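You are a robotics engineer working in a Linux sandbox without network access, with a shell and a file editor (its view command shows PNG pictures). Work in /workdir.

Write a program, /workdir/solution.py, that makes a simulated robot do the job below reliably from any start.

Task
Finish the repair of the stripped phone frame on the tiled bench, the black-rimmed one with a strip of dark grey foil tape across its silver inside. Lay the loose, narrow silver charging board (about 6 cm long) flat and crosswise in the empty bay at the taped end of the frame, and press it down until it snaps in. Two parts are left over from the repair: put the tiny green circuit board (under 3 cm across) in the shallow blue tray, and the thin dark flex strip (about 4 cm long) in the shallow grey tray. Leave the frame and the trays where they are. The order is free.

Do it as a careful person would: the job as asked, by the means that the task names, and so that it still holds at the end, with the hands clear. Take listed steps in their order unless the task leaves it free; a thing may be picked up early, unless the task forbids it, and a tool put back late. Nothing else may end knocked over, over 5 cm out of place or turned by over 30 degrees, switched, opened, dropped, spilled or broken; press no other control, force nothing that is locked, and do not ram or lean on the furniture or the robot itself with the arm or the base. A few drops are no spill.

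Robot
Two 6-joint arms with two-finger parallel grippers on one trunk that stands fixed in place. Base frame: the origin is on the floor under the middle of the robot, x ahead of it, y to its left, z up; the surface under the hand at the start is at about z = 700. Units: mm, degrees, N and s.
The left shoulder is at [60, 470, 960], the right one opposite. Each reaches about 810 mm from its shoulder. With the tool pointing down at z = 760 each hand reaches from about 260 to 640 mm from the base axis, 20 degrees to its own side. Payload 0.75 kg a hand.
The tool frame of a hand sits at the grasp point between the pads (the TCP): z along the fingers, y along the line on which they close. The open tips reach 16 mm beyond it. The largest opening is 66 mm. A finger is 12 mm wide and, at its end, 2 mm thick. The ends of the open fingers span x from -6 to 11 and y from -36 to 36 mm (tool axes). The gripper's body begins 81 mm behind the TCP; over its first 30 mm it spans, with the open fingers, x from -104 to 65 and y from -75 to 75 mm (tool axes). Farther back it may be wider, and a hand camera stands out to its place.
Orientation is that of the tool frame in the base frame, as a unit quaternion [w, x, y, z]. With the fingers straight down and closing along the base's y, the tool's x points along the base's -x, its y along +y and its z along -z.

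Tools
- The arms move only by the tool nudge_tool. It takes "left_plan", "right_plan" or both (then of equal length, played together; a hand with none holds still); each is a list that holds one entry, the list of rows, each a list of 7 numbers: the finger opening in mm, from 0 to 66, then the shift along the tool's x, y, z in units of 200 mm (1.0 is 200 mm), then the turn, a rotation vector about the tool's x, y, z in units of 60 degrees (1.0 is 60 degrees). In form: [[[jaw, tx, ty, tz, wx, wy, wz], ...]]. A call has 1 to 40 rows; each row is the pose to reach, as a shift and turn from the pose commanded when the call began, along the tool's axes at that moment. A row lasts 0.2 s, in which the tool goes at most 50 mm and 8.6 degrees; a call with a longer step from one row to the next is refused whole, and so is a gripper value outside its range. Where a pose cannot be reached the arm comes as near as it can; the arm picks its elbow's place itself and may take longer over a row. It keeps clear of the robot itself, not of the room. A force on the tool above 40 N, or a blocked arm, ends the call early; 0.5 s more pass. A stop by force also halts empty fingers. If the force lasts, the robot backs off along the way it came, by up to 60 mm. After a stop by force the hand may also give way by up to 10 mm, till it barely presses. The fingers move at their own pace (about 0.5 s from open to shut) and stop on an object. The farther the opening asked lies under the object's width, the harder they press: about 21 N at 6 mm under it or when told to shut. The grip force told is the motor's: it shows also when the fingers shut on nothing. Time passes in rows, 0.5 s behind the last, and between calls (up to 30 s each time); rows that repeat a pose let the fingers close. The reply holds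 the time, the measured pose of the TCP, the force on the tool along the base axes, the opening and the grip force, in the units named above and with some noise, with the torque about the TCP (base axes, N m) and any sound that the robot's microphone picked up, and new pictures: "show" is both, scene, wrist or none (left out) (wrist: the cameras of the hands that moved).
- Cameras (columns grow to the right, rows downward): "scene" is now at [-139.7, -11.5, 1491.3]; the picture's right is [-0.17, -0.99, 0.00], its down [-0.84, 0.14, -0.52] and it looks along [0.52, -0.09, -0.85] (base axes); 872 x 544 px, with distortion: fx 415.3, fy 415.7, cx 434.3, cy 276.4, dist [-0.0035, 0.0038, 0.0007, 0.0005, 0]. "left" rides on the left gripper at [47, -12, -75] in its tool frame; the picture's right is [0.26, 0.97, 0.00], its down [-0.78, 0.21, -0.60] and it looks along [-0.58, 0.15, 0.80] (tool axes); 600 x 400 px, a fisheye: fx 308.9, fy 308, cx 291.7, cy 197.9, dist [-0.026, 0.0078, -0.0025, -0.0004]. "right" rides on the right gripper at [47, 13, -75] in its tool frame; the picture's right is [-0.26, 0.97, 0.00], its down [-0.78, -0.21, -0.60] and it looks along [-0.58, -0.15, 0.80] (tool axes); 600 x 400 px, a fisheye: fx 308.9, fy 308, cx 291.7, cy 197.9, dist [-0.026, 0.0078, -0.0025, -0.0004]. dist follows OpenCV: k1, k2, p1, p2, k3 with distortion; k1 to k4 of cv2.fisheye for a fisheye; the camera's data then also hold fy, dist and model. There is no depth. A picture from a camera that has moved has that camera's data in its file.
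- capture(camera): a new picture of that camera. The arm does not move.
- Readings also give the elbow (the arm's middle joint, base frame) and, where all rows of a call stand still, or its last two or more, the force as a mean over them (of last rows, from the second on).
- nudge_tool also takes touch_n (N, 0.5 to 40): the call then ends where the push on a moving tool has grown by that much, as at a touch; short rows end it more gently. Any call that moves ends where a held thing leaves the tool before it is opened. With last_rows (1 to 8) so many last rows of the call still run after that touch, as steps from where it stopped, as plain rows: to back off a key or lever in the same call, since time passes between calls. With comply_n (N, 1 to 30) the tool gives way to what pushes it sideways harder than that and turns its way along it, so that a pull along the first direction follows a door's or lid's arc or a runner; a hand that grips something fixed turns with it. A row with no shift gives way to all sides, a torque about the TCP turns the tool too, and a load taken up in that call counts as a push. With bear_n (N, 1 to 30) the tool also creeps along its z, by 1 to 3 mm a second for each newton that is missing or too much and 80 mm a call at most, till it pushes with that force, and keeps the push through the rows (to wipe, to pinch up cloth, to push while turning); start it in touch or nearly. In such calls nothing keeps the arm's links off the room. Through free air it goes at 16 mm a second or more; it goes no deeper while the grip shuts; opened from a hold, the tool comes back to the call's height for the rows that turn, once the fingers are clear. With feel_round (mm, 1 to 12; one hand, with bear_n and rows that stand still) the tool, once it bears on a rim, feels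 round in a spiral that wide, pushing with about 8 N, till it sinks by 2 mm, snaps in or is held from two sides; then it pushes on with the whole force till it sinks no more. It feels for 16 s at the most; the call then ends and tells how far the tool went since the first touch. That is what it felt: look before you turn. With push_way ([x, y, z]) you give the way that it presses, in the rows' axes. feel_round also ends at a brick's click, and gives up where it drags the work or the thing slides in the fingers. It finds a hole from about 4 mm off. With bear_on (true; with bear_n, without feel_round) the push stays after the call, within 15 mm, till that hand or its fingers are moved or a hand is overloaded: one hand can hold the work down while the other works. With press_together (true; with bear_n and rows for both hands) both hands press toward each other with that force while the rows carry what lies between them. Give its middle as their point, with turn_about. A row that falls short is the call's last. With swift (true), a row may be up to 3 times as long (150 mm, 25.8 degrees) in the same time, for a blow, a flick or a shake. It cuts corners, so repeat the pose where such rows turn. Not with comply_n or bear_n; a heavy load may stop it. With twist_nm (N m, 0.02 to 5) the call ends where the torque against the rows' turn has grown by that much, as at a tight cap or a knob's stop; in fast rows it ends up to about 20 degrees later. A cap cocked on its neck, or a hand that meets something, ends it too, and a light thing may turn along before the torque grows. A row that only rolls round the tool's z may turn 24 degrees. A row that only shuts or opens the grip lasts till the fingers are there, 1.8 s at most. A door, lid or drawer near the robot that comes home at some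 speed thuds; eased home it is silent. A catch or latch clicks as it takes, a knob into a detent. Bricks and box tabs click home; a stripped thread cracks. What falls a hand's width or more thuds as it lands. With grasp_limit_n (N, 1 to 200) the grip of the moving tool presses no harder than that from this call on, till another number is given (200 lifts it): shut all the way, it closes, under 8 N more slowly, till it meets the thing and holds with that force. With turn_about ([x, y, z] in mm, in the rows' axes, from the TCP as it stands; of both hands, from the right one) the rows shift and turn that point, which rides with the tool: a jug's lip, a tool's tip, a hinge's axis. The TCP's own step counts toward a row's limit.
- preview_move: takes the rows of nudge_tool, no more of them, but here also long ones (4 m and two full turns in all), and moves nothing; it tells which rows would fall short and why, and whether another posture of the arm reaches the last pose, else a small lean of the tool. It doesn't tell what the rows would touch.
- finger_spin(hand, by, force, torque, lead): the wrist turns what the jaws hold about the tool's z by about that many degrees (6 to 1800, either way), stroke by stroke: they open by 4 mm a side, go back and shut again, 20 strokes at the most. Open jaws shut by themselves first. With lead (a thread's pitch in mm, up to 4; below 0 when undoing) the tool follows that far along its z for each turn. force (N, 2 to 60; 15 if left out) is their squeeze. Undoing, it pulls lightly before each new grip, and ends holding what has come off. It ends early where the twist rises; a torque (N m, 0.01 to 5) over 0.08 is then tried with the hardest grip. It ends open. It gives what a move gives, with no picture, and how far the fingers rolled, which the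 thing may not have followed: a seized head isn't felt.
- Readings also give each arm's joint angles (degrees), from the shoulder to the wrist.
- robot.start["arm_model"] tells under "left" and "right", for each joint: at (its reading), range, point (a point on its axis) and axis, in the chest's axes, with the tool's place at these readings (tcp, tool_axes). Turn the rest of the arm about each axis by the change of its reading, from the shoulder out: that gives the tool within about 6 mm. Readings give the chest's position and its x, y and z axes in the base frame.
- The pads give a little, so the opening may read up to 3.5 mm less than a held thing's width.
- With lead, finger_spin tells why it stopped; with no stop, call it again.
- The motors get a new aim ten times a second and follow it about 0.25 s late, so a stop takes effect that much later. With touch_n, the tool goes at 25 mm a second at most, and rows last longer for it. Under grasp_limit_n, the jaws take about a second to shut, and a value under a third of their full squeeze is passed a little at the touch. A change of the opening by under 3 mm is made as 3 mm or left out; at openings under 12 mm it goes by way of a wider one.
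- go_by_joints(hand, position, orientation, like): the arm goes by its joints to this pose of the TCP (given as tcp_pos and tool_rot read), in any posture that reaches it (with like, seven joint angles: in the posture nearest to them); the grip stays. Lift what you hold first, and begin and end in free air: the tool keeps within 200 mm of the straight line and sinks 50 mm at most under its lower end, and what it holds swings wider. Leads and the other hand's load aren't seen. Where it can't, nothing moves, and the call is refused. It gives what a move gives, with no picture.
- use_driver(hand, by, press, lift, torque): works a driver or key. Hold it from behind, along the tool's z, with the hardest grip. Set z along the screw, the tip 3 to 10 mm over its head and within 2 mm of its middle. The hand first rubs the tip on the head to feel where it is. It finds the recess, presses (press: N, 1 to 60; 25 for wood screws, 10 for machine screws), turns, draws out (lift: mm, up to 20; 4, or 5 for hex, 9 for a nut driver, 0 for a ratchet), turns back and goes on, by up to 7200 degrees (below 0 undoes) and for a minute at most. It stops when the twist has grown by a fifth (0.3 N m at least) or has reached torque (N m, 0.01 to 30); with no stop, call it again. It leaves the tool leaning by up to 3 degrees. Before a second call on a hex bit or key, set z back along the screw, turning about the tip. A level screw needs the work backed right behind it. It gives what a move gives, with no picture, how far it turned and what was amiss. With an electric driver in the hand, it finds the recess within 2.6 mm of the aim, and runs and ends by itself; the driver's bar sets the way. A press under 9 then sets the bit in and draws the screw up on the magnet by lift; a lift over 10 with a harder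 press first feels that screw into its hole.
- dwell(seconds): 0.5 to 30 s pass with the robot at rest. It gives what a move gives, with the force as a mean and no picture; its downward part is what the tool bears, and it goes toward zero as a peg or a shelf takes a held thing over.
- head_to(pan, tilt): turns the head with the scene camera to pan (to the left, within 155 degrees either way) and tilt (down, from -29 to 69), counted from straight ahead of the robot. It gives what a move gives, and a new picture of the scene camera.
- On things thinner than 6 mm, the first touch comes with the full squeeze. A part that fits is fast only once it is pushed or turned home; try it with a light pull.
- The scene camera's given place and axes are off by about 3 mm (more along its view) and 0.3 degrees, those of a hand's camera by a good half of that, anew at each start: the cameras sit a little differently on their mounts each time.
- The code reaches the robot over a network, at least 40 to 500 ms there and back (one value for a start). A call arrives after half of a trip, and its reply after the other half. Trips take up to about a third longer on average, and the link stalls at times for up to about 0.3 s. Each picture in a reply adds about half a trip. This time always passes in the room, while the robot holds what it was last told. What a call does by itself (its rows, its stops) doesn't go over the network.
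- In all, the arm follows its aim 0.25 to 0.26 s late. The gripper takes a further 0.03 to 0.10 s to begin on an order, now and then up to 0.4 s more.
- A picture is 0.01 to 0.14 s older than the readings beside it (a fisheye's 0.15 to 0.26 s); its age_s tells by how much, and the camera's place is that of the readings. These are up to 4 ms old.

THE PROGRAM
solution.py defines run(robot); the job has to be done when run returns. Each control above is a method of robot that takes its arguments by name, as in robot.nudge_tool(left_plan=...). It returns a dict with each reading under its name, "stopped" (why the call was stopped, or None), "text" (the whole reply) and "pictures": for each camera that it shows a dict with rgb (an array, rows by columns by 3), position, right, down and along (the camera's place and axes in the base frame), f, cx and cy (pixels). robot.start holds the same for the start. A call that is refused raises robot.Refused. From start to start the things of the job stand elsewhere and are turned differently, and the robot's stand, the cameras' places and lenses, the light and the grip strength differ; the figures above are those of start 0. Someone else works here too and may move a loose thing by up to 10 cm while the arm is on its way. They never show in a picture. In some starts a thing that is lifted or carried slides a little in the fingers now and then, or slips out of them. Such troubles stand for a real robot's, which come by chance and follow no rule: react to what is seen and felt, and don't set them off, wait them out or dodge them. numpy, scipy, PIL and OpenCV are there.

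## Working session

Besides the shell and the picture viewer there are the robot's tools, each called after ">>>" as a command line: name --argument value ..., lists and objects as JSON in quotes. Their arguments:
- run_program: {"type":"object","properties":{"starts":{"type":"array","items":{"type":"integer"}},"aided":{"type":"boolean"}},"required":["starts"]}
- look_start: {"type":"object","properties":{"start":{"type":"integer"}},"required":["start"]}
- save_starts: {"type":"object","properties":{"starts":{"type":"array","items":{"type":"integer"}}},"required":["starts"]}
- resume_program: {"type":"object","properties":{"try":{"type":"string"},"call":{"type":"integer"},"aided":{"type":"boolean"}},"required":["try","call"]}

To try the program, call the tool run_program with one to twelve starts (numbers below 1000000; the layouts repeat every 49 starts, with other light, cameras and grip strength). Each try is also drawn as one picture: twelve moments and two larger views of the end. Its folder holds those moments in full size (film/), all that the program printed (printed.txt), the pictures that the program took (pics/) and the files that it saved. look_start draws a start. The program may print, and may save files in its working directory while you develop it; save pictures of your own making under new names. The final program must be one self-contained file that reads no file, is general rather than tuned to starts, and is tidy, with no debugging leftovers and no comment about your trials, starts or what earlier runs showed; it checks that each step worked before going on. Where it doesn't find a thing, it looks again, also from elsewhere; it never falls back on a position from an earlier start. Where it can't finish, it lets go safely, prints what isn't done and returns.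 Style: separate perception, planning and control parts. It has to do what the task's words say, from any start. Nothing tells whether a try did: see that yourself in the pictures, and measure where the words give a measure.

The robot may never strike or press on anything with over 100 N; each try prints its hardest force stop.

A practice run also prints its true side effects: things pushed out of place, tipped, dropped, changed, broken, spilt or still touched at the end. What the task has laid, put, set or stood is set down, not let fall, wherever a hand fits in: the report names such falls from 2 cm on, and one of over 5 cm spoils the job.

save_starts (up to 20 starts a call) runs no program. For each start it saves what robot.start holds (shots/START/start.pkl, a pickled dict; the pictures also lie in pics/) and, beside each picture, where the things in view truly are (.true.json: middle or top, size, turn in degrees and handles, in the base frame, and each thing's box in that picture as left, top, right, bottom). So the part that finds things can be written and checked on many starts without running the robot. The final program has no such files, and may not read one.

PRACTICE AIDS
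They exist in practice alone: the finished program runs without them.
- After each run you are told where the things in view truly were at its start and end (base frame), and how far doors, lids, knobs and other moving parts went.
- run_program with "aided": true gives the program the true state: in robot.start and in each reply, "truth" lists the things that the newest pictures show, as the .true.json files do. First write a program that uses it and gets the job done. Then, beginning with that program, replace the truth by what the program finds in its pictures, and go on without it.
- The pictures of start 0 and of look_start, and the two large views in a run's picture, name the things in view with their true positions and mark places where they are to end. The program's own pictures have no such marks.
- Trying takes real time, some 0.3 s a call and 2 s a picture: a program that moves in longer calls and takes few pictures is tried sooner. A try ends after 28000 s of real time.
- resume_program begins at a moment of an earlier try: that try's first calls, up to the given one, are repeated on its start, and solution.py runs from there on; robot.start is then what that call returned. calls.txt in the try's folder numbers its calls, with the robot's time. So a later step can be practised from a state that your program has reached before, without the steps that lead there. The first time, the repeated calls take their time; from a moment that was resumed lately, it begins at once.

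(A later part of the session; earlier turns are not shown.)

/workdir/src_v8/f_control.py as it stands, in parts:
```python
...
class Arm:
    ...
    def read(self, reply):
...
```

>>> run_program --starts '[300,301,302,303,304,305,306,307,308,309]'

```text
start 300: the program ran to its end; ended at 606 s after 224 calls; force stops 0; side effects: none; picture: runs/068_start300/film.png
truly, at the start (base frame, mm): stripped phone frame middle [425.0, -32.0, 703.0], turned 29.0 degrees; small circuit board middle [306.0, 148.0, 701.0], turned 50.0 degrees; board tray top [500.0, 170.0, 702.0], turned -90.0 degrees; black flex strip middle [385.0, -192.0, 701.0], turned 169.0 degrees; scrap tray top [471.0, -375.0, 702.0], turned -4.0 degrees; charging board middle [370.0, 80.0, 702.0], turned -90.0 degrees; grey scrap tray middle [471.0, -375.0, 712.0], turned -4.0 degrees; foil tape tail middle [382.0, -33.0, 702.0], turned to 0.2 degrees (shut 0.0, open 100.0); foil tape tail middle [390.0, -47.0, 702.0], turned to -0.2 degrees (shut 0.0, open 100.0); foil tape strip middle [400.0, -64.0, 702.0], turned 29.0 degrees; blue board tray middle [500.0, 170.0, 712.0], turned -90.0 degrees; gold phone back cover middle [809.0, -268.0, 961.0], turned -147.0 degrees; dark phone frame middle [821.0, -292.0, 955.0], turned -152.0 degrees; narrow charger lead tip middle [593.0, -493.0, 703.0], turned 179.0 degrees; wide charger lead tip middle [659.0, -468.0, 703.0], turned 135.0 degrees; alcohol bottle middle [859.0, -366.0, 1028.0], turned -110.0 degrees
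truly, at the end (base frame, mm): stripped phone frame middle [425.0, -33.0, 703.0], turned 30.0 degrees; small circuit board middle [499.0, 173.0, 703.0], turned -115.0 degrees; board tray top [499.0, 170.0, 702.0], turned -90.0 degrees; black flex strip middle [482.0, -377.0, 703.0], turned -155.0 degrees; scrap tray top [474.0, -375.0, 702.0], turned -4.0 degrees; empty red can middle [566.0, 404.0, 768.0], turned -132.0 degrees; blue board tray middle [499.0, 170.0, 712.0], turned -90.0 degrees; grey scrap tray middle [474.0, -375.0, 712.0], turned -4.0 degrees; charging board middle [370.0, -64.0, 704.0], turned 30.0 degrees; foil tape strip middle [400.0, -66.0, 702.0], turned 30.0 degrees; foil tape tail middle [390.0, -48.0, 702.0], turned to -0.2 degrees (shut 0.0, open 100.0); foil tape tail middle [382.0, -34.0, 702.0], turned to 0.2 degrees (shut 0.0, open 100.0); gold phone back cover middle [809.0, -268.0, 961.0], turned -147.0 degrees; white backlight panel middle [667.0, 276.0, 713.0], turned -128.0 degrees
truly, parts that move: foil tape tail turns from 0 (shut) to 100 (open) degrees: 0.2 at the start, 0.2 to 0.2 on the way, 0.2 at the end; foil tape tail turns from 0 (shut) to 100 (open) degrees: -0.2 at the start, -0.2 to -0.2 on the way, -0.2 at the end; far board catch slides from 0 (shut) to 1 (open) mm: -0 at the start, -0 to 0.7 on the way, -0 at the end; near board catch slides from 0 (shut) to 1 (open) mm: -0 at the start, -0 to 0.2 on the way, -0 at the end; foil tape tail turns from 0 (shut) to 100 (open) degrees: -0.2 at the start, -0.2 to -0.2 on the way, -0.2 at the end; foil tape tail turns from 0 (shut) to 100 (open) degrees: 0.2 at the start, 0.2 to 0.2 on the way, 0.2 at the end; foil tape tail turns from 0 (shut) to 100 (open) degrees: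 -0.2 at the start, -0.2 to -0.2 on the way, -0.2 at the end; foil tape tail turns from 0 (shut) to 100 (open) degrees: 0.2 at the start, 0.2 to 0.2 on the way, 0.2 at the end

start 301: the program ran to its end; ended at 610 s after 217 calls; force stops 0; side effects: none; picture: runs/068_start301/film.png
truly, at the start (base frame, mm): stripped phone frame middle [403.0, -36.0, 703.0], turned -34.0 degrees; small circuit board middle [319.0, 261.0, 701.0], turned -48.0 degrees; board tray top [478.0, 253.0, 702.0], turned 2.0 degrees; black flex strip middle [280.0, -167.0, 701.0], turned 148.0 degrees; scrap tray top [432.0, -257.0, 702.0], turned -80.0 degrees; blue board tray middle [478.0, 253.0, 712.0], turned 2.0 degrees; foil tape strip middle [362.0, -28.0, 702.0], turned -33.0 degrees; foil tape tail middle [374.0, -12.0, 702.0], turned to -0.2 degrees (shut 0.0, open 100.0); foil tape tail middle [382.0, 2.0, 702.0], turned to 0.2 degrees (shut 0.0, open 100.0); charging board middle [370.0, 80.0, 702.0], turned -90.0 degrees; empty red can middle [566.0, 404.0, 768.0], turned -132.0 degrees; grey scrap tray middle [432.0, -257.0, 712.0], turned -80.0 degrees; white backlight panel middle [667.0, 276.0, 713.0], turned -128.0 degrees; small ivory phone shell middle [679.0, 251.0, 709.0], turned -95.0 degrees; half-peeled display middle [692.0, 304.0, 712.0], turned -122.0 degrees; white tablet back cover middle [681.0, 322.0, 707.0], turned -89.0 degrees
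truly, at the end (base frame, mm): stripped phone frame middle [402.0, -37.0, 703.0], turned -32.0 degrees; small circuit board middle [483.0, 257.0, 703.0], turned -175.0 degrees; board tray top [479.0, 253.0, 702.0], turned 2.0 degrees; black flex strip middle [434.0, -256.0, 703.0], turned -156.0 degrees; scrap tray top [434.0, -256.0, 702.0], turned -80.0 degrees; grey scrap tray middle [434.0, -256.0, 712.0], turned -80.0 degrees; blue board tray middle [479.0, 253.0, 712.0], turned 2.0 degrees; empty red can middle [566.0, 404.0, 768.0], turned -132.0 degrees; foil tape strip middle [361.0, -30.0, 702.0], turned -32.0 degrees; foil tape tail middle [372.0, -13.0, 702.0], turned to -0.2 degrees (shut 0.0, open 100.0); charging board middle [349.0, -3.0, 704.0], turned -34.0 degrees; foil tape tail middle [380.0, 0.0, 702.0], turned to 0.2 degrees (shut 0.0, open 100.0); gold phone back cover middle [809.0, -268.0, 961.0], turned -147.0 degrees; white backlight panel middle [667.0, 276.0, 713.0], turned -128.0 degrees
truly, parts that move: foil tape tail turns from 0 (shut) to 100 (open) degrees: -0.2 at the start, -0.2 to -0.2 on the way, -0.2 at the end; foil tape tail turns from 0 (shut) to 100 (open) degrees: 0.2 at the start, 0.2 to 0.2 on the way, 0.2 at the end; far board catch slides from 0 (shut) to 1 (open) mm: -0 at the start, -0 to 0.4 on the way, -0 at the end; near board catch slides from 0 (shut) to 1 (open) mm: -0 at the start, -0 to -0 on the way, -0 at the end; foil tape tail turns from 0 (shut) to 100 (open) degrees: -0.2 at the start, -0.2 to -0.2 on the way, -0.2 at the end; foil tape tail turns from 0 (shut) to 100 (open) degrees: 0.2 at the start, 0.2 to 0.2 on the way, 0.2 at the end; foil tape tail turns from 0 (shut) to 100 (open) degrees: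 -0.2 at the start, -0.2 to -0.2 on the way, -0.2 at the end; foil tape tail turns from 0 (shut) to 100 (open) degrees: 0.2 at the start, 0.2 to 0.2 on the way, 0.2 at the end

start 302: the program ran to its end; ended at 526 s after 190 calls; force stops 0; side effects: none; picture: runs/068_start302/film.png
truly, at the start (base frame, mm): stripped phone frame middle [431.0, -6.0, 703.0], turned -157.0 degrees; small circuit board middle [310.0, 190.0, 701.0], turned 29.0 degrees; board tray top [496.0, 256.0, 702.0], turned -99.0 degrees; black flex strip middle [340.0, -128.0, 701.0], turned -65.0 degrees; scrap tray top [487.0, -215.0, 702.0], turned -51.0 degrees; grey scrap tray middle [487.0, -215.0, 712.0], turned -51.0 degrees; foil tape tail middle [474.0, -10.0, 702.0], turned to 0.2 degrees (shut 0.0, open 100.0); foil tape tail middle [468.0, 5.0, 702.0], turned to -0.2 degrees (shut 0.0, open 100.0); foil tape strip middle [460.0, 24.0, 702.0], turned -157.0 degrees; blue board tray middle [496.0, 256.0, 712.0], turned -99.0 degrees; charging board middle [370.0, 130.0, 702.0], turned -90.0 degrees; empty red can middle [566.0, 454.0, 768.0], turned -132.0 degrees; white backlight panel middle [667.0, 326.0, 713.0], turned -128.0 degrees; small ivory phone shell middle [679.0, 301.0, 709.0], turned -95.0 degrees; half-peeled display middle [692.0, 354.0, 712.0], turned -122.0 degrees; white tablet back cover middle [681.0, 372.0, 707.0], turned -89.0 degrees
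truly, at the end (base frame, mm): stripped phone frame middle [434.0, -5.0, 703.0], turned -157.0 degrees; small circuit board middle [497.0, 258.0, 703.0], turned -176.0 degrees; board tray top [496.0, 253.0, 702.0], turned -99.0 degrees; black flex strip middle [489.0, -218.0, 703.0], turned 20.0 degrees; scrap tray top [489.0, -215.0, 702.0], turned -51.0 degrees; blue board tray middle [496.0, 253.0, 712.0], turned -99.0 degrees; grey scrap tray middle [489.0, -215.0, 712.0], turned -51.0 degrees; empty red can middle [566.0, 454.0, 768.0], turned -132.0 degrees; near board catch middle [479.0, 49.0, 703.0], slid to -0.0 (shut 0.0, open 1.0); foil tape strip middle [462.0, 25.0, 702.0], turned -157.0 degrees; gold phone back cover middle [809.0, -218.0, 961.0], turned -147.0 degrees; charging board middle [491.0, 20.0, 704.0], turned -157.0 degrees; foil tape tail middle [470.0, 7.0, 702.0], turned to -0.2 degrees (shut 0.0, open 100.0); foil tape tail middle [477.0, -8.0, 702.0], turned to 0.2 degrees (shut 0.0, open 100.0)
truly, parts that move: foil tape tail turns from 0 (shut) to 100 (open) degrees: 0.2 at the start, 0.2 to 0.2 on the way, 0.2 at the end; foil tape tail turns from 0 (shut) to 100 (open) degrees: -0.2 at the start, -0.2 to -0.2 on the way, -0.2 at the end; near board catch slides from 0 (shut) to 1 (open) mm: -0 at the start, -0 to -0 on the way, -0 at the end; far board catch slides from 0 (shut) to 1 (open) mm: -0 at the start, -0 to 0.3 on the way, -0 at the end; foil tape tail turns from 0 (shut) to 100 (open) degrees: -0.2 at the start, -0.2 to -0.2 on the way, -0.2 at the end; foil tape tail turns from 0 (shut) to 100 (open) degrees: 0.2 at the start, 0.2 to 0.2 on the way, 0.2 at the end; foil tape tail turns from 0 (shut) to 100 (open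) degrees: -0.2 at the start, -0.2 to -0.2 on the way, -0.2 at the end; foil tape tail turns from 0 (shut) to 100 (open) degrees: 0.2 at the start, 0.2 to 0.2 on the way, 0.2 at the end

start 303: the program ran to its end; ended at 677 s after 230 calls; force stops 1, the hardest at 40 N; side effects: none; picture: runs/068_start303/film.png
truly, at the start (base frame, mm): stripped phone frame middle [414.0, -119.0, 703.0], turned -32.0 degrees; small circuit board middle [335.0, 137.0, 701.0], turned -81.0 degrees; board tray top [480.0, 112.0, 702.0], turned 97.0 degrees; black flex strip middle [295.0, -322.0, 701.0], turned -153.0 degrees; scrap tray top [438.0, -385.0, 702.0], turned 14.0 degrees; charging board middle [370.0, 30.0, 702.0], turned -90.0 degrees; blue board tray middle [480.0, 112.0, 712.0], turned 97.0 degrees; foil tape tail middle [392.0, -82.0, 702.0], turned to 0.2 degrees (shut 0.0, open 100.0); foil tape tail middle [384.0, -96.0, 702.0], turned to -0.2 degrees (shut 0.0, open 100.0); grey scrap tray middle [438.0, -385.0, 712.0], turned 14.0 degrees; foil tape strip middle [373.0, -113.0, 702.0], turned -32.0 degrees; empty red can middle [566.0, 354.0, 768.0], turned -132.0 degrees; white backlight panel middle [667.0, 226.0, 713.0], turned -128.0 degrees; small ivory phone shell middle [679.0, 201.0, 709.0], turned -95.0 degrees; black phone back cover middle [709.0, 167.0, 702.0], turned -52.0 degrees; narrow charger lead tip middle [593.0, -543.0, 703.0], turned 179.0 degrees
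truly, at the end (base frame, mm): stripped phone frame middle [413.0, -120.0, 703.0], turned -31.0 degrees; small circuit board middle [477.0, 108.0, 703.0], turned -80.0 degrees; board tray top [478.0, 112.0, 702.0], turned 97.0 degrees; black flex strip middle [436.0, -388.0, 703.0], turned -162.0 degrees; scrap tray top [439.0, -387.0, 702.0], turned 15.0 degrees; empty red can middle [566.0, 354.0, 768.0], turned -132.0 degrees; grey scrap tray middle [439.0, -387.0, 712.0], turned 15.0 degrees; foil tape strip middle [372.0, -115.0, 702.0], turned -31.0 degrees; blue board tray middle [478.0, 112.0, 712.0], turned 97.0 degrees; foil tape tail middle [383.0, -97.0, 702.0], turned to -0.2 degrees (shut 0.0, open 100.0); charging board middle [359.0, -88.0, 704.0], turned -32.0 degrees; foil tape tail middle [391.0, -84.0, 702.0], turned to 0.2 degrees (shut 0.0, open 100.0); far board catch middle [376.0, -61.0, 703.0], slid to -0.0 (shut 0.0, open 1.0); gold phone back cover middle [809.0, -318.0, 961.0], turned -147.0 degrees; white backlight panel middle [667.0, 226.0, 713.0], turned -128.0 degrees
truly, parts that move: foil tape tail turns from 0 (shut) to 100 (open) degrees: 0.2 at the start, 0.2 to 0.2 on the way, 0.2 at the end; foil tape tail turns from 0 (shut) to 100 (open) degrees: -0.2 at the start, -0.2 to -0.2 on the way, -0.2 at the end; far board catch slides from 0 (shut) to 1 (open) mm: -0 at the start, -0 to 0.7 on the way, -0 at the end; near board catch slides from 0 (shut) to 1 (open) mm: -0 at the start, -0 to -0 on the way, -0 at the end; foil tape tail turns from 0 (shut) to 100 (open) degrees: -0.2 at the start, -0.2 to -0.2 on the way, -0.2 at the end; foil tape tail turns from 0 (shut) to 100 (open) degrees: -0.2 at the start, -0.2 to -0.2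 on the way, -0.2 at the end; foil tape tail turns from 0 (shut) to 100 (open) degrees: 0.2 at the start, 0.2 to 0.2 on the way, 0.2 at the end; foil tape tail turns from 0 (shut) to 100 (open) degrees: 0.2 at the start, 0.2 to 0.2 on the way, 0.2 at the end

start 304: the program ran to its end; ended at 555 s after 217 calls; force stops 0; side effects: none; picture: runs/068_start304/film.png
truly, at the start (base frame, mm): stripped phone frame middle [413.0, 16.0, 703.0], turned -173.0 degrees; small circuit board middle [317.0, 232.0, 701.0], turned -97.0 degrees; board tray top [467.0, 216.0, 702.0], turned -174.0 degrees; black flex strip middle [331.0, -147.0, 701.0], turned 162.0 degrees; scrap tray top [489.0, -168.0, 702.0], turned -83.0 degrees; blue board tray middle [467.0, 216.0, 712.0], turned -174.0 degrees; charging board middle [370.0, 130.0, 702.0], turned -90.0 degrees; empty red can middle [566.0, 454.0, 768.0], turned -132.0 degrees; white backlight panel middle [667.0, 326.0, 713.0], turned -128.0 degrees; foil tape strip middle [449.0, 36.0, 702.0], turned -173.0 degrees; small ivory phone shell middle [679.0, 301.0, 709.0], turned -95.0 degrees; grey scrap tray middle [489.0, -168.0, 712.0], turned -83.0 degrees; foil tape tail middle [451.0, 17.0, 702.0], turned to -0.2 degrees (shut 0.0, open 100.0); foil tape tail middle [453.0, 1.0, 702.0], turned to 0.2 degrees (shut 0.0, open 100.0); half-peeled display middle [692.0, 354.0, 712.0], turned -122.0 degrees; white tablet back cover middle [681.0, 372.0, 707.0], turned -89.0 degrees
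truly, at the end (base frame, mm): stripped phone frame middle [411.0, 18.0, 703.0], turned -172.0 degrees; small circuit board middle [467.0, 217.0, 703.0], turned -173.0 degrees; board tray top [468.0, 216.0, 702.0], turned -174.0 degrees; black flex strip middle [490.0, -163.0, 702.0], turned 179.0 degrees; scrap tray top [490.0, -169.0, 702.0], turned -83.0 degrees; blue board tray middle [468.0, 216.0, 712.0], turned -174.0 degrees; grey scrap tray middle [490.0, -169.0, 712.0], turned -83.0 degrees; empty red can middle [566.0, 454.0, 768.0], turned -132.0 degrees; near board catch middle [468.0, 58.0, 703.0], slid to -0.0 (shut 0.0, open 1.0); foil tape strip middle [446.0, 39.0, 702.0], turned -172.0 degrees; charging board middle [473.0, 26.0, 704.0], turned -173.0 degrees; foil tape tail middle [449.0, 19.0, 702.0], turned to -0.2 degrees (shut 0.0, open 100.0); gold phone back cover middle [809.0, -218.0, 961.0], turned -147.0 degrees; far board catch middle [477.0, -5.0, 703.0], slid to -0.0 (shut 0.0, open 1.0); foil tape tail middle [451.0, 3.0, 702.0], turned to 0.2 degrees (shut 0.0, open 100.0)
truly, parts that move: foil tape tail turns from 0 (shut) to 100 (open) degrees: -0.2 at the start, -0.2 to -0.2 on the way, -0.2 at the end; foil tape tail turns from 0 (shut) to 100 (open) degrees: 0.2 at the start, 0.2 to 0.2 on the way, 0.2 at the end; near board catch slides from 0 (shut) to 1 (open) mm: -0 at the start, -0 to -0 on the way, -0 at the end; far board catch slides from 0 (shut) to 1 (open) mm: -0 at the start, -0 to 0.2 on the way, -0 at the end; foil tape tail turns from 0 (shut) to 100 (open) degrees: -0.2 at the start, -0.2 to -0.2 on the way, -0.2 at the end; foil tape tail turns from 0 (shut) to 100 (open) degrees: 0.2 at the start, 0.2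 to 0.2 on the way, 0.2 at the end; foil tape tail turns from 0 (shut) to 100 (open) degrees: -0.2 at the start, -0.2 to -0.2 on the way, -0.2 at the end; foil tape tail turns from 0 (shut) to 100 (open) degrees: 0.2 at the start, 0.2 to 0.2 on the way, 0.2 at the end

start 305: the program ran to its end; ended at 758 s after 275 calls; force stops 0; side effects: none; picture: runs/068_start305/film.png
truly, at the start (base frame, mm): stripped phone frame middle [487.0, 26.0, 703.0], turned 57.0 degrees; small circuit board middle [313.0, 185.0, 701.0], turned 1.0 degrees; board tray top [511.0, 247.0, 702.0], turned 90.0 degrees; black flex strip middle [347.0, -203.0, 701.0], turned -123.0 degrees; scrap tray top [539.0, -307.0, 702.0], turned -178.0 degrees; charging board middle [420.0, 130.0, 702.0], turned -90.0 degrees; foil tape strip middle [480.0, -15.0, 702.0], turned 57.0 degrees; foil tape tail middle [463.0, -4.0, 702.0], turned to -0.2 degrees (shut 0.0, open 100.0); foil tape tail middle [449.0, 5.0, 702.0], turned to 0.2 degrees (shut 0.0, open 100.0); blue board tray middle [511.0, 247.0, 712.0], turned 90.0 degrees; grey scrap tray middle [539.0, -307.0, 712.0], turned -178.0 degrees; empty red can middle [616.0, 454.0, 768.0], turned -132.0 degrees; white backlight panel middle [717.0, 326.0, 713.0], turned -128.0 degrees; small ivory phone shell middle [729.0, 301.0, 709.0], turned -95.0 degrees; narrow charger lead tip middle [643.0, -443.0, 703.0], turned 179.0 degrees
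truly, at the end (base frame, mm): stripped phone frame middle [488.0, 22.0, 703.0], turned 55.0 degrees; small circuit board middle [513.0, 252.0, 703.0], turned -175.0 degrees; board tray top [511.0, 247.0, 702.0], turned 90.0 degrees; black flex strip middle [543.0, -307.0, 703.0], turned -155.0 degrees; scrap tray top [539.0, -307.0, 702.0], turned -178.0 degrees; blue board tray middle [511.0, 247.0, 712.0], turned 90.0 degrees; grey scrap tray middle [539.0, -307.0, 712.0], turned -178.0 degrees; empty red can middle [616.0, 454.0, 768.0], turned -132.0 degrees; charging board middle [451.0, -29.0, 704.0], turned 55.0 degrees; foil tape strip middle [479.0, -18.0, 702.0], turned 55.0 degrees; foil tape tail middle [449.0, 3.0, 702.0], turned to 0.2 degrees (shut 0.0, open 100.0); foil tape tail middle [462.0, -6.0, 702.0], turned to -0.2 degrees (shut 0.0, open 100.0)
truly, parts that move: foil tape tail turns from 0 (shut) to 100 (open) degrees: -0.2 at the start, -0.2 to -0.2 on the way, -0.2 at the end; foil tape tail turns from 0 (shut) to 100 (open) degrees: 0.2 at the start, 0.2 to 0.2 on the way, 0.2 at the end; far board catch slides from 0 (shut) to 1 (open) mm: -0 at the start, -0 to -0 on the way, -0 at the end; near board catch slides from 0 (shut) to 1 (open) mm: -0 at the start, -0 to -0 on the way, -0 at the end; foil tape tail turns from 0 (shut) to 100 (open) degrees: -0.2 at the start, -0.2 to -0.2 on the way, -0.2 at the end; foil tape tail turns from 0 (shut) to 100 (open) degrees: 0.2 at the start, 0.2 to 0.2 on the way, 0.2 at the end; foil tape tail turns from 0 (shut) to 100 (open) degrees: -0.2 at the start, -0.2 to -0.2 on the way, -0.2 at the end; foil tape tail turns from 0 (shut) to 100 (open) degrees: 0.2 at the start, 0.2 to 0.2 on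 the way, 0.2 at the end

start 306: the program ran to its end; ended at 765 s after 287 calls; force stops 0; side effects: none; picture: runs/068_start306/film.png
truly, at the start (base frame, mm): stripped phone frame middle [497.0, -127.0, 703.0], turned -43.0 degrees; small circuit board middle [372.0, 161.0, 701.0], turned 61.0 degrees; board tray top [550.0, 120.0, 702.0], turned -90.0 degrees; black flex strip middle [317.0, -293.0, 701.0], turned -85.0 degrees; scrap tray top [484.0, -334.0, 702.0], turned -78.0 degrees; charging board middle [420.0, 30.0, 702.0], turned -90.0 degrees; blue board tray middle [550.0, 120.0, 712.0], turned -90.0 degrees; grey scrap tray middle [484.0, -334.0, 712.0], turned -78.0 degrees; foil tape strip middle [458.0, -113.0, 702.0], turned -43.0 degrees; foil tape tail middle [483.0, -87.0, 702.0], turned to 0.2 degrees (shut 0.0, open 100.0); foil tape tail middle [472.0, -98.0, 702.0], turned to -0.2 degrees (shut 0.0, open 100.0); empty red can middle [616.0, 354.0, 768.0], turned -132.0 degrees; white backlight panel middle [717.0, 226.0, 713.0], turned -128.0 degrees; small ivory phone shell middle [729.0, 201.0, 709.0], turned -95.0 degrees; gold phone back cover middle [859.0, -318.0, 961.0], turned -147.0 degrees; narrow charger lead tip middle [643.0, -543.0, 703.0], turned 179.0 degrees
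truly, at the end (base frame, mm): stripped phone frame middle [495.0, -129.0, 703.0], turned -43.0 degrees; small circuit board middle [536.0, 156.0, 703.0], turned 4.0 degrees; board tray top [551.0, 121.0, 702.0], turned -90.0 degrees; black flex strip middle [486.0, -332.0, 702.0], turned -156.0 degrees; scrap tray top [486.0, -332.0, 702.0], turned -78.0 degrees; grey scrap tray middle [486.0, -332.0, 712.0], turned -78.0 degrees; empty red can middle [616.0, 354.0, 768.0], turned -132.0 degrees; foil tape strip middle [456.0, -115.0, 702.0], turned -43.0 degrees; charging board middle [449.0, -86.0, 704.0], turned -43.0 degrees; foil tape tail middle [470.0, -100.0, 702.0], turned to -0.2 degrees (shut 0.0, open 100.0); foil tape tail middle [480.0, -88.0, 702.0], turned to 0.2 degrees (shut 0.0, open 100.0); blue board tray middle [551.0, 121.0, 712.0], turned -90.0 degrees; glue crumb middle [611.0, 277.0, 701.0], turned 60.0 degrees
truly, parts that move: foil tape tail turns from 0 (shut) to 100 (open) degrees: 0.2 at the start, 0.2 to 0.2 on the way, 0.2 at the end; foil tape tail turns from 0 (shut) to 100 (open) degrees: -0.2 at the start, -0.2 to -0.2 on the way, -0.2 at the end; far board catch slides from 0 (shut) to 1 (open) mm: -0 at the start, -0 to -0 on the way, -0 at the end; near board catch slides from 0 (shut) to 1 (open) mm: -0 at the start, -0 to 0.7 on the way, -0 at the end; foil tape tail turns from 0 (shut) to 100 (open) degrees: -0.2 at the start, -0.2 to -0.2 on the way, -0.2 at the end; foil tape tail turns from 0 (shut) to 100 (open) degrees: 0.2 at the start, 0.2 to 0.2 on the way, 0.2 at the end; foil tape tail turns from 0 (shut) to 100 (open) degrees: -0.2 at the start, -0.2 to -0.2 on the way, -0.2 at the end; foil tape tail turns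 from 0 (shut) to 100 (open) degrees: 0.2 at the start, 0.2 to 0.2 on the way, 0.2 at the end

start 307: the program ran to its end; ended at 585 s after 224 calls; force stops 0; side effects: none; picture: runs/068_start307/film.png
truly, at the start (base frame, mm): stripped phone frame middle [412.0, -19.0, 703.0], turned 64.0 degrees; small circuit board middle [342.0, 167.0, 701.0], turned 37.0 degrees; board tray top [440.0, 230.0, 702.0], turned -94.0 degrees; black flex strip middle [288.0, -182.0, 701.0], turned -177.0 degrees; scrap tray top [453.0, -323.0, 702.0], turned 32.0 degrees; blue board tray middle [440.0, 230.0, 712.0], turned -94.0 degrees; charging board middle [370.0, 80.0, 702.0], turned -90.0 degrees; grey scrap tray middle [453.0, -323.0, 712.0], turned 32.0 degrees; foil tape tail middle [377.0, -45.0, 702.0], turned to 0.2 degrees (shut 0.0, open 100.0); foil tape strip middle [410.0, -60.0, 702.0], turned 64.0 degrees; foil tape tail middle [392.0, -52.0, 702.0], turned to -0.2 degrees (shut 0.0, open 100.0); empty red can middle [566.0, 404.0, 768.0], turned -132.0 degrees; white backlight panel middle [667.0, 276.0, 713.0], turned -128.0 degrees; small ivory phone shell middle [679.0, 251.0, 709.0], turned -95.0 degrees; black phone back cover middle [709.0, 217.0, 702.0], turned -52.0 degrees; half-peeled display middle [692.0, 304.0, 712.0], turned -122.0 degrees
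truly, at the end (base frame, mm): stripped phone frame middle [411.0, -22.0, 703.0], turned 63.0 degrees; small circuit board middle [444.0, 233.0, 703.0], turned -174.0 degrees; board tray top [440.0, 230.0, 702.0], turned -94.0 degrees; black flex strip middle [453.0, -322.0, 703.0], turned -155.0 degrees; scrap tray top [454.0, -322.0, 702.0], turned 32.0 degrees; blue board tray middle [440.0, 230.0, 712.0], turned -94.0 degrees; grey scrap tray middle [454.0, -322.0, 712.0], turned 32.0 degrees; empty red can middle [566.0, 404.0, 768.0], turned -132.0 degrees; charging board middle [383.0, -78.0, 704.0], turned 63.0 degrees; foil tape strip middle [408.0, -63.0, 702.0], turned 63.0 degrees; foil tape tail middle [391.0, -54.0, 702.0], turned to -0.2 degrees (shut 0.0, open 100.0); foil tape tail middle [376.0, -47.0, 702.0], turned to 0.2 degrees (shut 0.0, open 100.0); gold phone back cover middle [809.0, -268.0, 961.0], turned -147.0 degrees; white backlight panel middle [667.0, 276.0, 713.0], turned -128.0 degrees
truly, parts that move: foil tape tail turns from 0 (shut) to 100 (open) degrees: 0.2 at the start, 0.2 to 0.2 on the way, 0.2 at the end; foil tape tail turns from 0 (shut) to 100 (open) degrees: -0.2 at the start, -0.2 to -0.2 on the way, -0.2 at the end; far board catch slides from 0 (shut) to 1 (open) mm: -0 at the start, -0 to -0 on the way, -0 at the end; near board catch slides from 0 (shut) to 1 (open) mm: -0 at the start, -0 to 0.7 on the way, -0 at the end; foil tape tail turns from 0 (shut) to 100 (open) degrees: -0.2 at the start, -0.2 to -0.2 on the way, -0.2 at the end; foil tape tail turns from 0 (shut) to 100 (open) degrees: 0.2 at the start, 0.2 to 0.2 on the way, 0.2 at the end; foil tape tail turns from 0 (shut) to 100 (open) degrees: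 -0.2 at the start, -0.2 to -0.2 on the way, -0.2 at the end; foil tape tail turns from 0 (shut) to 100 (open) degrees: -0.2 at the start, -0.2 to -0.2 on the way, -0.2 at the end

start 308: the program ran to its end; ended at 597 s after 234 calls; force stops 0; side effects: none; picture: runs/068_start308/film.png
truly, at the start (base frame, mm): stripped phone frame middle [354.0, -51.0, 703.0], turned -159.0 degrees; small circuit board middle [262.0, 241.0, 701.0], turned -28.0 degrees; board tray top [453.0, 138.0, 702.0], turned 89.0 degrees; black flex strip middle [276.0, -140.0, 701.0], turned -164.0 degrees; scrap tray top [425.0, -277.0, 702.0], turned -110.0 degrees; blue board tray middle [453.0, 138.0, 712.0], turned 89.0 degrees; charging board middle [320.0, 80.0, 702.0], turned -90.0 degrees; foil tape tail middle [397.0, -56.0, 702.0], turned to 0.2 degrees (shut 0.0, open 100.0); foil tape tail middle [391.0, -41.0, 702.0], turned to -0.2 degrees (shut 0.0, open 100.0); foil tape strip middle [384.0, -23.0, 702.0], turned -159.0 degrees; grey scrap tray middle [425.0, -277.0, 712.0], turned -110.0 degrees; empty red can middle [516.0, 404.0, 768.0], turned -132.0 degrees; white backlight panel middle [617.0, 276.0, 713.0], turned -128.0 degrees; small ivory phone shell middle [629.0, 251.0, 709.0], turned -95.0 degrees; black phone back cover middle [659.0, 217.0, 702.0], turned -52.0 degrees; curved tweezers arm middle [781.0, -75.0, 956.0], turned to -0.0 degrees (shut 0.0, open 4.0)
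truly, at the end (base frame, mm): stripped phone frame middle [353.0, -51.0, 703.0], turned -159.0 degrees; small circuit board middle [450.0, 121.0, 703.0], turned 4.0 degrees; board tray top [453.0, 138.0, 702.0], turned 89.0 degrees; black flex strip middle [429.0, -279.0, 703.0], turned -153.0 degrees; scrap tray top [427.0, -278.0, 702.0], turned -110.0 degrees; empty red can middle [516.0, 404.0, 768.0], turned -132.0 degrees; grey scrap tray middle [427.0, -278.0, 712.0], turned -110.0 degrees; blue board tray middle [453.0, 138.0, 712.0], turned 89.0 degrees; glue crumb middle [511.0, 327.0, 701.0], turned 60.0 degrees; gold phone back cover middle [759.0, -268.0, 961.0], turned -147.0 degrees; dark phone frame middle [771.0, -292.0, 955.0], turned -152.0 degrees; far board catch middle [423.0, -58.0, 703.0], slid to -0.0 (shut 0.0, open 1.0); foil tape tail middle [396.0, -56.0, 702.0], turned to 0.2 degrees (shut 0.0, open 100.0); white backlight panel middle [617.0, 276.0, 713.0], turned -128.0 degrees; foil tape tail middle [390.0, -41.0, 702.0], turned to -0.2 degrees (shut 0.0, open 100.0); small ivory phone shell middle [629.0, 251.0, 709.0], turned -95.0 degrees
truly, parts that move: foil tape tail turns from 0 (shut) to 100 (open) degrees: 0.2 at the start, 0.2 to 0.2 on the way, 0.2 at the end; foil tape tail turns from 0 (shut) to 100 (open) degrees: -0.2 at the start, -0.2 to -0.2 on the way, -0.2 at the end; curved tweezers arm turns from 0 (shut) to 4 (open) degrees: -0 at the start, -0 to -0 on the way, -0 at the end; near board catch slides from 0 (shut) to 1 (open) mm: -0 at the start, -0 to -0 on the way, -0 at the end; far board catch slides from 0 (shut) to 1 (open) mm: -0 at the start, -0 to -0 on the way, -0 at the end; foil tape tail turns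 from 0 (shut) to 100 (open) degrees: -0.2 at the start, -0.2 to -0.2 on the way, -0.2 at the end; foil tape tail turns from 0 (shut) to 100 (open) degrees: 0.2 at the start, 0.2 to 0.2 on the way, 0.2 at the end; foil tape tail turns from 0 (shut) to 100 (open) degrees: -0.2 at the start, -0.2 to -0.2 on the way, -0.2 at the end

start 309: the program ran to its end; ended at 535 s after 199 calls; force stops 0; side effects: none; picture: runs/068_start309/film.png
truly, at the start (base frame, mm): stripped phone frame middle [381.0, -30.0, 703.0], turned 8.0 degrees; small circuit board middle [320.0, 182.0, 701.0], turned 49.0 degrees; board tray top [474.0, 194.0, 702.0], turned -85.0 degrees; black flex strip middle [375.0, -238.0, 701.0], turned -36.0 degrees; scrap tray top [436.0, -359.0, 702.0], turned 166.0 degrees; grey scrap tray middle [436.0, -359.0, 712.0], turned 166.0 degrees; charging board middle [370.0, 30.0, 702.0], turned -90.0 degrees; foil tape tail middle [341.0, -15.0, 702.0], turned to 0.2 degrees (shut 0.0, open 100.0); far board catch middle [315.0, -7.0, 703.0], slid to -0.0 (shut 0.0, open 1.0); foil tape tail middle [343.0, -31.0, 702.0], turned to -0.2 degrees (shut 0.0, open 100.0); blue board tray middle [474.0, 194.0, 712.0], turned -85.0 degrees; foil tape strip middle [346.0, -51.0, 702.0], turned 8.0 degrees; near board catch middle [323.0, -70.0, 703.0], slid to -0.0 (shut 0.0, open 1.0); gold phone back cover middle [809.0, -318.0, 961.0], turned -147.0 degrees; empty red can middle [566.0, 354.0, 768.0], turned -132.0 degrees; white backlight panel middle [667.0, 226.0, 713.0], turned -128.0 degrees
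truly, at the end (base frame, mm): stripped phone frame middle [382.0, -30.0, 703.0], turned 8.0 degrees; small circuit board middle [475.0, 200.0, 703.0], turned -176.0 degrees; board tray top [475.0, 196.0, 702.0], turned -85.0 degrees; black flex strip middle [439.0, -360.0, 703.0], turned 21.0 degrees; scrap tray top [437.0, -360.0, 702.0], turned 166.0 degrees; empty red can middle [566.0, 354.0, 768.0], turned -132.0 degrees; blue board tray middle [475.0, 196.0, 712.0], turned -85.0 degrees; grey scrap tray middle [437.0, -360.0, 712.0], turned 166.0 degrees; foil tape strip middle [346.0, -52.0, 702.0], turned 8.0 degrees; charging board middle [320.0, -39.0, 704.0], turned 8.0 degrees; foil tape tail middle [343.0, -32.0, 702.0], turned to -0.2 degrees (shut 0.0, open 100.0); foil tape tail middle [341.0, -16.0, 702.0], turned to 0.2 degrees (shut 0.0, open 100.0); gold phone back cover middle [809.0, -318.0, 961.0], turned -147.0 degrees; white backlight panel middle [667.0, 226.0, 713.0], turned -128.0 degrees
truly, parts that move: foil tape tail turns from 0 (shut) to 100 (open) degrees: 0.2 at the start, 0.2 to 0.2 on the way, 0.2 at the end; far board catch slides from 0 (shut) to 1 (open) mm: -0 at the start, -0 to 0.3 on the way, -0 at the end; foil tape tail turns from 0 (shut) to 100 (open) degrees: -0.2 at the start, -0.2 to -0.2 on the way, -0.2 at the end; near board catch slides from 0 (shut) to 1 (open) mm: -0 at the start, -0 to 0.1 on the way, -0 at the end; foil tape tail turns from 0 (shut) to 100 (open) degrees: -0.2 at the start, -0.2 to -0.2 on the way, -0.2 at the end; foil tape tail turns from 0 (shut) to 100 (open) degrees: 0.2 at the start, 0.2 to 0.2 on the way, 0.2 at the end; foil tape tail turns from 0 (shut) to 100 (open) degrees: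 -0.2 at the start, -0.2 to -0.2 on the way, -0.2 at the end; foil tape tail turns from 0 (shut) to 100 (open) degrees: -0.2 at the start, -0.2 to -0.2 on the way, -0.2 at the end
```

```bash
cd /workdir; python3 - <<'E'
import numpy as np
R={300:((425,-33,30),(370,-64,30),(499,173),(499,170,-90),(482,-377),(474,-375,-4)),
301:((402,-37,-32),(349,-3,-34),(483,257),(479,253,2),(434,-256),(434,-256,-80)),
302:((434,-5,-157),(491,20,-157),(497,258),(496,253,-99),(489,-218),(489,-215,-51)),
303:((413,-120,-31),(359,-88,-32),(477,108),(478,112,97),(436,-388),(439,-387,15)),
304:((411,18,-172),(473,26,-173),(467,217),(468,216,-174),(490,-163),(490,-169,-83)),
305:((488,22,55),(451,-29,55),(513,252),(511,247,90),(543,-307),(539,-307,-178)),
306:((495,-129,-43),(449,-86,-43),(536,156),(551,121,-90),(486,-332),(486,-332,-78)),
307:((411,-22,63),(383,-78,63),(444,233),(440,230,-94),(453,-322),(454,-322,32)),
308:((353,-51,-159),(411,-29,-159),(450,121),(453,138,89),(429,-279),(427,-278,-110)),
309:((382,-30,8),(320,-39,8),(475,200),(475,196,-85),(439,-360),(437,-360,166))}
def loc(p,f):
    a=np.radians(f[2]); v=np.array(p[:2],float)-f[:2]; return np.round([v[0]*np.cos(a)+v[1]*np.sin(a),-v[0]*np.sin(a)+v[1]*np.cos(a)],1)
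for s,(f,b,g,bt,st,gt) in R.items():
    C=open(f'runs/068_start{s}/calls.txt').read().split('\n')
    print(s,'board',loc(b,f) if s!=308 else 'not listed','green',loc(g,bt),'strip',loc(st,gt),'printed',repr(open(f'runs/068_start{s}/printed.txt').read()),'head_to',[c.split()[0] for c in C if 'head_to' in c],'re-engage',[c.split()[0] for c in C if 'go_by' in c][2:])
E
ls runs/068_start308/film; ls runs/068_start308/pics | grep png | head -40 | tr '\n' ' '
```

```text
300 board [-63.1   0.7] green [-3.  0.] strip [ 8.1 -1.4] printed '' head_to ['5', '95', '162', '163', '224'] re-engage []
301 board [-63.    0.7] green [4.1 3.9] strip [0. 0.] printed '' head_to ['5', '6', '84', '141', '142', '217'] re-engage []
302 board [-62.2  -0.7] green [-5.1  0.2] strip [ 2.3 -1.9] printed '' head_to ['5', '63', '121', '122', '190'] re-engage []
303 board [-62.8  -0.4] green [-3.8  1.5] strip [-3.2 -0.2] printed '' head_to ['5', '73', '145', '146', '230'] re-engage ['106']
304 board [-62.5   0.7] green [ 0.9 -1.1] strip [-6.   0.7] printed '' head_to ['5', '57', '135', '136', '217'] re-engage []
305 board [-63.    1.1] green [ 5. -2.] strip [-4.   0.1] printed '' head_to ['5', '92', '163', '164', '275'] re-engage []
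306 board [-63.    0.1] green [-35. -15.] strip [0. 0.] printed '' head_to ['5', '117', '191', '192', '287'] re-engage ['37', '65']
307 board [-62.6  -0.5] green [-3.3  3.8] strip [-0.8  0.5] printed '' head_to ['5', '83', '135', '136', '224'] re-engage []
308 board not listed green [-17.    2.7] strip [0.3 2.2] printed '' head_to ['5', '55', '137', '138', '234'] re-engage []
309 board [-62.6  -0.3] green [-4.   0.3] strip [-1.9 -0.5] printed '' head_to ['5', '66', '127', '128', '199'] re-engage []
00_0s.png
01_32s.png
02_63s.png
03_95s.png
04_119s.png
05_170s.png
06_222s.png
07_279s.png
08_340s.png
09_421s.png
10_524s.png
11_597s.png
000_left.png 000_right.png 000_scene.png 006_scene.png 010_right.png 014_right.png 017_right.png 023_right.png 033_right.png 039_right.png 042_right.png 050_right.png 067_right.png 071_scene.png 074_right.png 077_right.png 081_right.png 093_right.png 104_right.png 114_right.png 125_right.png 139_right.png 152_right.png 163_right.png 166_scene.png 167_scene.png 170_left.png 173_left.png 182_left.png 185_left.png 196_left.png 198_left.png 207_left.png 209_left.png 222_left.png 234_left.png 246_left.png 255_left.png 268_left.png 272_scene.png 
```

View /workdir/runs/068_start308/film.png

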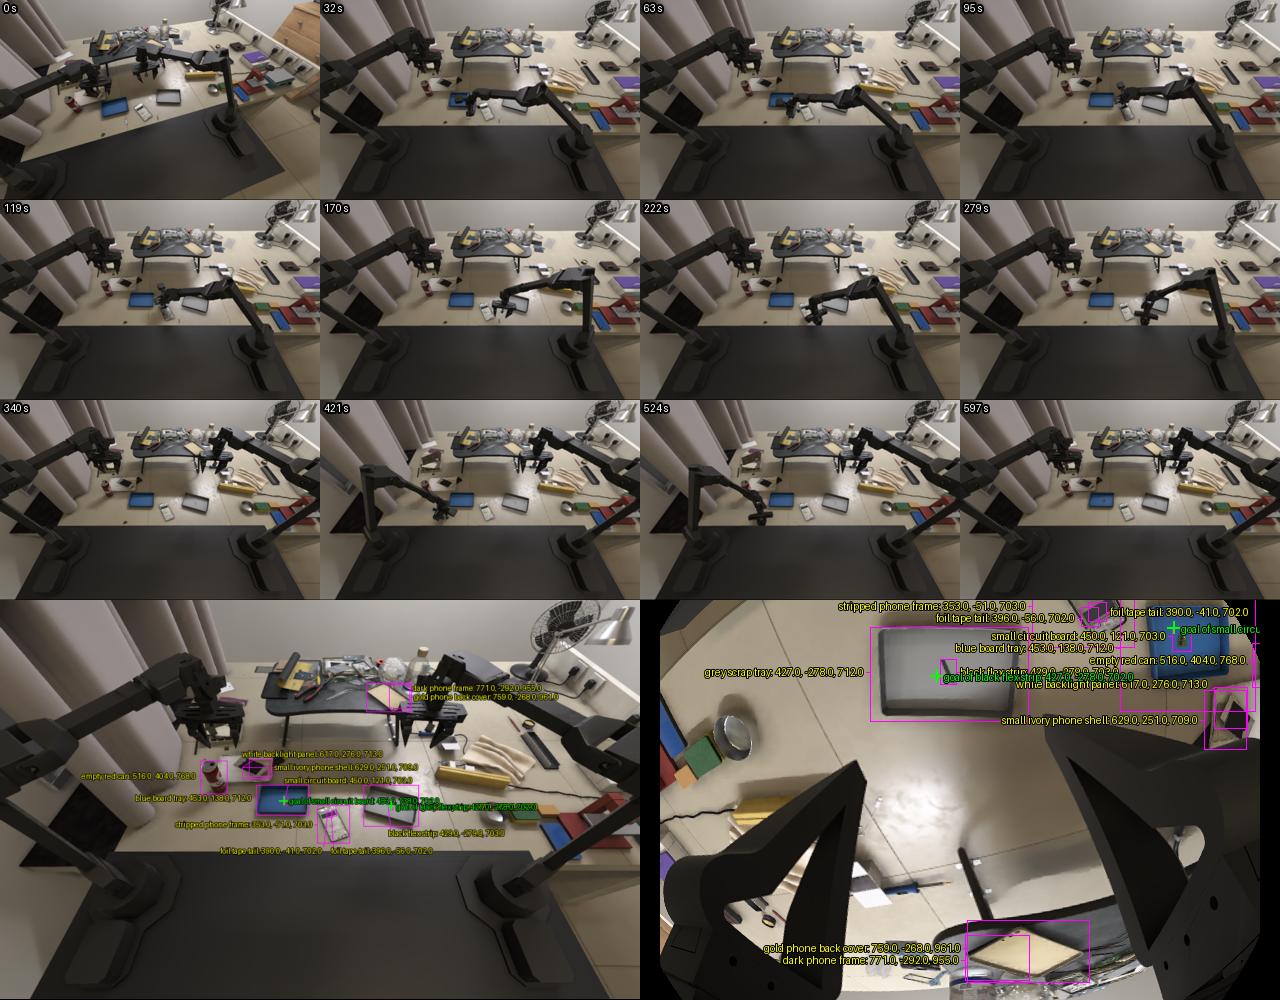

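```bash
cd /workdir; cp solution.py dev/final_v8_solution.py; sed -n '46,55p' runs/068_start308/calls.txt | tr '\n' ';'; cat > solution.py <<'E'
def run(robot):
    r=robot.start
    print('STOP',r.get('stopped'),'| heard',r.get('heard'),'|',[(s,r[s+'_tcp_pos'],r[s+'_finger_gap']) for s in('left','right')])
    for t in r.get('truth',[]):
        if any(k in t['name'] for k in('charging','stripped','flex')): print(t['name'],t['centre'],t['yaw'],t['tilt'],t['foot_top_z'])
E
```

```text
46 112.4 s nudge_tool;47 114.0 s nudge_tool;48 115.6 s nudge_tool;49 117.1 s nudge_tool;50 118.7 s nudge_tool;51 121.1 s nudge_tool;52 122.3 s nudge_tool;53 138.6 s nudge_tool;54 142.2 s nudge_tool;55 143.2 s head_to;
```

>>> resume_program --try "068_start308" --call 52 --aided true

```text
start 308: the program ran to its end; ended at 122 s after 0 calls; force stops 0; side effects: none; picture: runs/069_start308/film.png
truly, at the start (base frame, mm): stripped phone frame middle [354.0, -51.0, 703.0], turned -159.0 degrees; small circuit board middle [262.0, 241.0, 701.0], turned -28.0 degrees; board tray top [453.0, 138.0, 702.0], turned 89.0 degrees; black flex strip middle [276.0, -140.0, 701.0], turned -164.0 degrees; scrap tray top [425.0, -277.0, 702.0], turned -110.0 degrees; blue board tray middle [453.0, 138.0, 712.0], turned 89.0 degrees; charging board middle [320.0, 80.0, 702.0], turned -90.0 degrees; foil tape tail middle [397.0, -56.0, 702.0], turned to 0.2 degrees (shut 0.0, open 100.0); foil tape tail middle [391.0, -41.0, 702.0], turned to -0.2 degrees (shut 0.0, open 100.0); foil tape strip middle [384.0, -23.0, 702.0], turned -159.0 degrees; grey scrap tray middle [425.0, -277.0, 712.0], turned -110.0 degrees; empty red can middle [516.0, 404.0, 768.0],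 turned -132.0 degrees; white backlight panel middle [617.0, 276.0, 713.0], turned -128.0 degrees; small ivory phone shell middle [629.0, 251.0, 709.0], turned -95.0 degrees; black phone back cover middle [659.0, 217.0, 702.0], turned -52.0 degrees; curved tweezers arm middle [781.0, -75.0, 956.0], turned to -0.0 degrees (shut 0.0, open 4.0)
truly, at the end (base frame, mm): stripped phone frame middle [353.0, -51.0, 703.0], turned -159.0 degrees; small circuit board middle [262.0, 241.0, 701.0], turned -28.0 degrees; board tray top [453.0, 138.0, 702.0], turned 89.0 degrees; black flex strip middle [276.0, -140.0, 701.0], turned -164.0 degrees; scrap tray top [425.0, -277.0, 702.0], turned -110.0 degrees; charging board middle [412.0, -28.0, 704.0], turned -160.0 degrees; foil tape tail middle [390.0, -41.0, 702.0], turned to -0.2 degrees (shut 0.0, open 100.0); near board catch middle [400.0, 1.0, 703.0], slid to -0.0 (shut 0.0, open 1.0); far board catch middle [423.0, -58.0, 703.0], slid to -0.0 (shut 0.0, open 1.0); foil tape strip middle [383.0, -22.0, 702.0], turned -159.0 degrees; foil tape tail middle [396.0, -56.0, 702.0], turned to 0.2 degrees (shut 0.0, open 100.0); blue board tray middle [453.0, 138.0, 712.0], turned 89.0 degrees; grey scrap tray middle [425.0, -277.0, 712.0], turned -110.0 degrees; black phone back cover middle [659.0, 217.0, 702.0], turned -52.0 degrees; small ivory phone shell middle [629.0, 251.0, 709.0], turned -95.0 degrees; empty red can middle [516.0, 404.0, 768.0], turned -132.0 degrees
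truly, parts that move: foil tape tail turns from 0 (shut) to 100 (open) degrees: 0.2 at the start, 0.2 to 0.2 on the way, 0.2 at the end; foil tape tail turns from 0 (shut) to 100 (open) degrees: -0.2 at the start, -0.2 to -0.2 on the way, -0.2 at the end; curved tweezers arm turns from 0 (shut) to 4 (open) degrees: -0 at the start, -0 to -0 on the way, -0 at the end; foil tape tail turns from 0 (shut) to 100 (open) degrees: -0.2 at the start, -0.2 to -0.2 on the way, -0.2 at the end; foil tape tail turns from 0 (shut) to 100 (open) degrees: 0.2 at the start, 0.2 to 0.2 on the way, 0.2 at the end; foil tape tail turns from 0 (shut) to 100 (open) degrees: -0.2 at the start, -0.2 to -0.2 on the way, -0.2 at the end; foil tape tail turns from 0 (shut) to 100 (open) degrees: 0.2 at the start, 0.2 to 0.2 on the way, 0.2 at the end; foil tape tail turns from 0 (shut) to 100 (open) degrees: -0.2 at the start, -0.2 to -0.2 on the way, -0.2 at the end
STOP None | heard None | [('left', [383.8, 259.6, 1058.2], 65.9), ('right', [412.4, -26.9, 740.0], 65.8)]
stripped phone frame [353.0, -51.0, 703.0] -159.0 0 [700.0, 705.0]
black flex strip [276.0, -140.0, 701.0] -164.0 0 [700.0, 701.0]
charging board [412.0, -28.0, 704.0] -160.0 0 [702.0, 706.0]
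```

>>> resume_program --try "068_start306" --call 36 --aided true

```text
start 306: the program ran to its end; ended at 92 s after 0 calls; force stops 0; side effects: none; picture: runs/070_start306/film.png
truly, at the start (base frame, mm): stripped phone frame middle [497.0, -127.0, 703.0], turned -43.0 degrees; small circuit board middle [372.0, 161.0, 701.0], turned 61.0 degrees; board tray top [550.0, 120.0, 702.0], turned -90.0 degrees; black flex strip middle [317.0, -293.0, 701.0], turned -85.0 degrees; scrap tray top [484.0, -334.0, 702.0], turned -78.0 degrees; charging board middle [420.0, 30.0, 702.0], turned -90.0 degrees; blue board tray middle [550.0, 120.0, 712.0], turned -90.0 degrees; grey scrap tray middle [484.0, -334.0, 712.0], turned -78.0 degrees; foil tape strip middle [458.0, -113.0, 702.0], turned -43.0 degrees; foil tape tail middle [483.0, -87.0, 702.0], turned to 0.2 degrees (shut 0.0, open 100.0); foil tape tail middle [472.0, -98.0, 702.0], turned to -0.2 degrees (shut 0.0, open 100.0); empty red can middle [616.0, 354.0, 768.0], turned -132.0 degrees; white backlight panel middle [717.0, 226.0, 713.0], turned -128.0 degrees; small ivory phone shell middle [729.0, 201.0, 709.0], turned -95.0 degrees; gold phone back cover middle [859.0, -318.0, 961.0], turned -147.0 degrees; narrow charger lead tip middle [643.0, -543.0, 703.0], turned 179.0 degrees
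truly, at the end (base frame, mm): stripped phone frame middle [497.0, -127.0, 703.0], turned -43.0 degrees; small circuit board middle [372.0, 161.0, 701.0], turned 61.0 degrees; board tray top [550.0, 120.0, 702.0], turned -90.0 degrees; black flex strip middle [317.0, -293.0, 701.0], turned -85.0 degrees; scrap tray top [484.0, -334.0, 702.0], turned -78.0 degrees; charging board middle [428.0, -2.0, 702.0], turned -81.0 degrees; far board catch middle [473.0, -61.0, 703.0], slid to -0.0 (shut 0.0, open 1.0); foil tape tail middle [483.0, -87.0, 702.0], turned to 0.2 degrees (shut 0.0, open 100.0); foil tape tail middle [472.0, -98.0, 702.0], turned to -0.2 degrees (shut 0.0, open 100.0); foil tape strip middle [458.0, -113.0, 702.0], turned -43.0 degrees; blue board tray middle [550.0, 120.0, 712.0], turned -90.0 degrees; grey scrap tray middle [484.0, -334.0, 712.0], turned -78.0 degrees; small ivory phone shell middle [729.0, 201.0, 709.0], turned -95.0 degrees; white backlight panel middle [717.0, 226.0, 713.0], turned -128.0 degrees; black phone back cover middle [759.0, 167.0, 702.0], turned -52.0 degrees; empty red can middle [616.0, 354.0, 768.0], turned -132.0 degrees
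truly, parts that move: foil tape tail turns from 0 (shut) to 100 (open) degrees: 0.2 at the start, 0.2 to 0.2 on the way, 0.2 at the end; foil tape tail turns from 0 (shut) to 100 (open) degrees: -0.2 at the start, -0.2 to -0.2 on the way, -0.2 at the end; far board catch slides from 0 (shut) to 1 (open) mm: -0 at the start, -0 to -0 on the way, -0 at the end
STOP stopped in row 7 (right hand): the held thing left the tool; the commanded pose is now the measured one | heard None | [('left', [382.6, 260.1, 1058.8], 65.9), ('right', [432.9, -18.5, 745.1], 2.1)]
stripped phone frame [497.0, -127.0, 703.0] -43.0 0 [700.0, 705.0]
black flex strip [317.0, -293.0, 701.0] -85.0 0 [700.0, 701.0]
charging board [428.0, -2.0, 702.0] -81.0 0 [700.0, 704.0]
```

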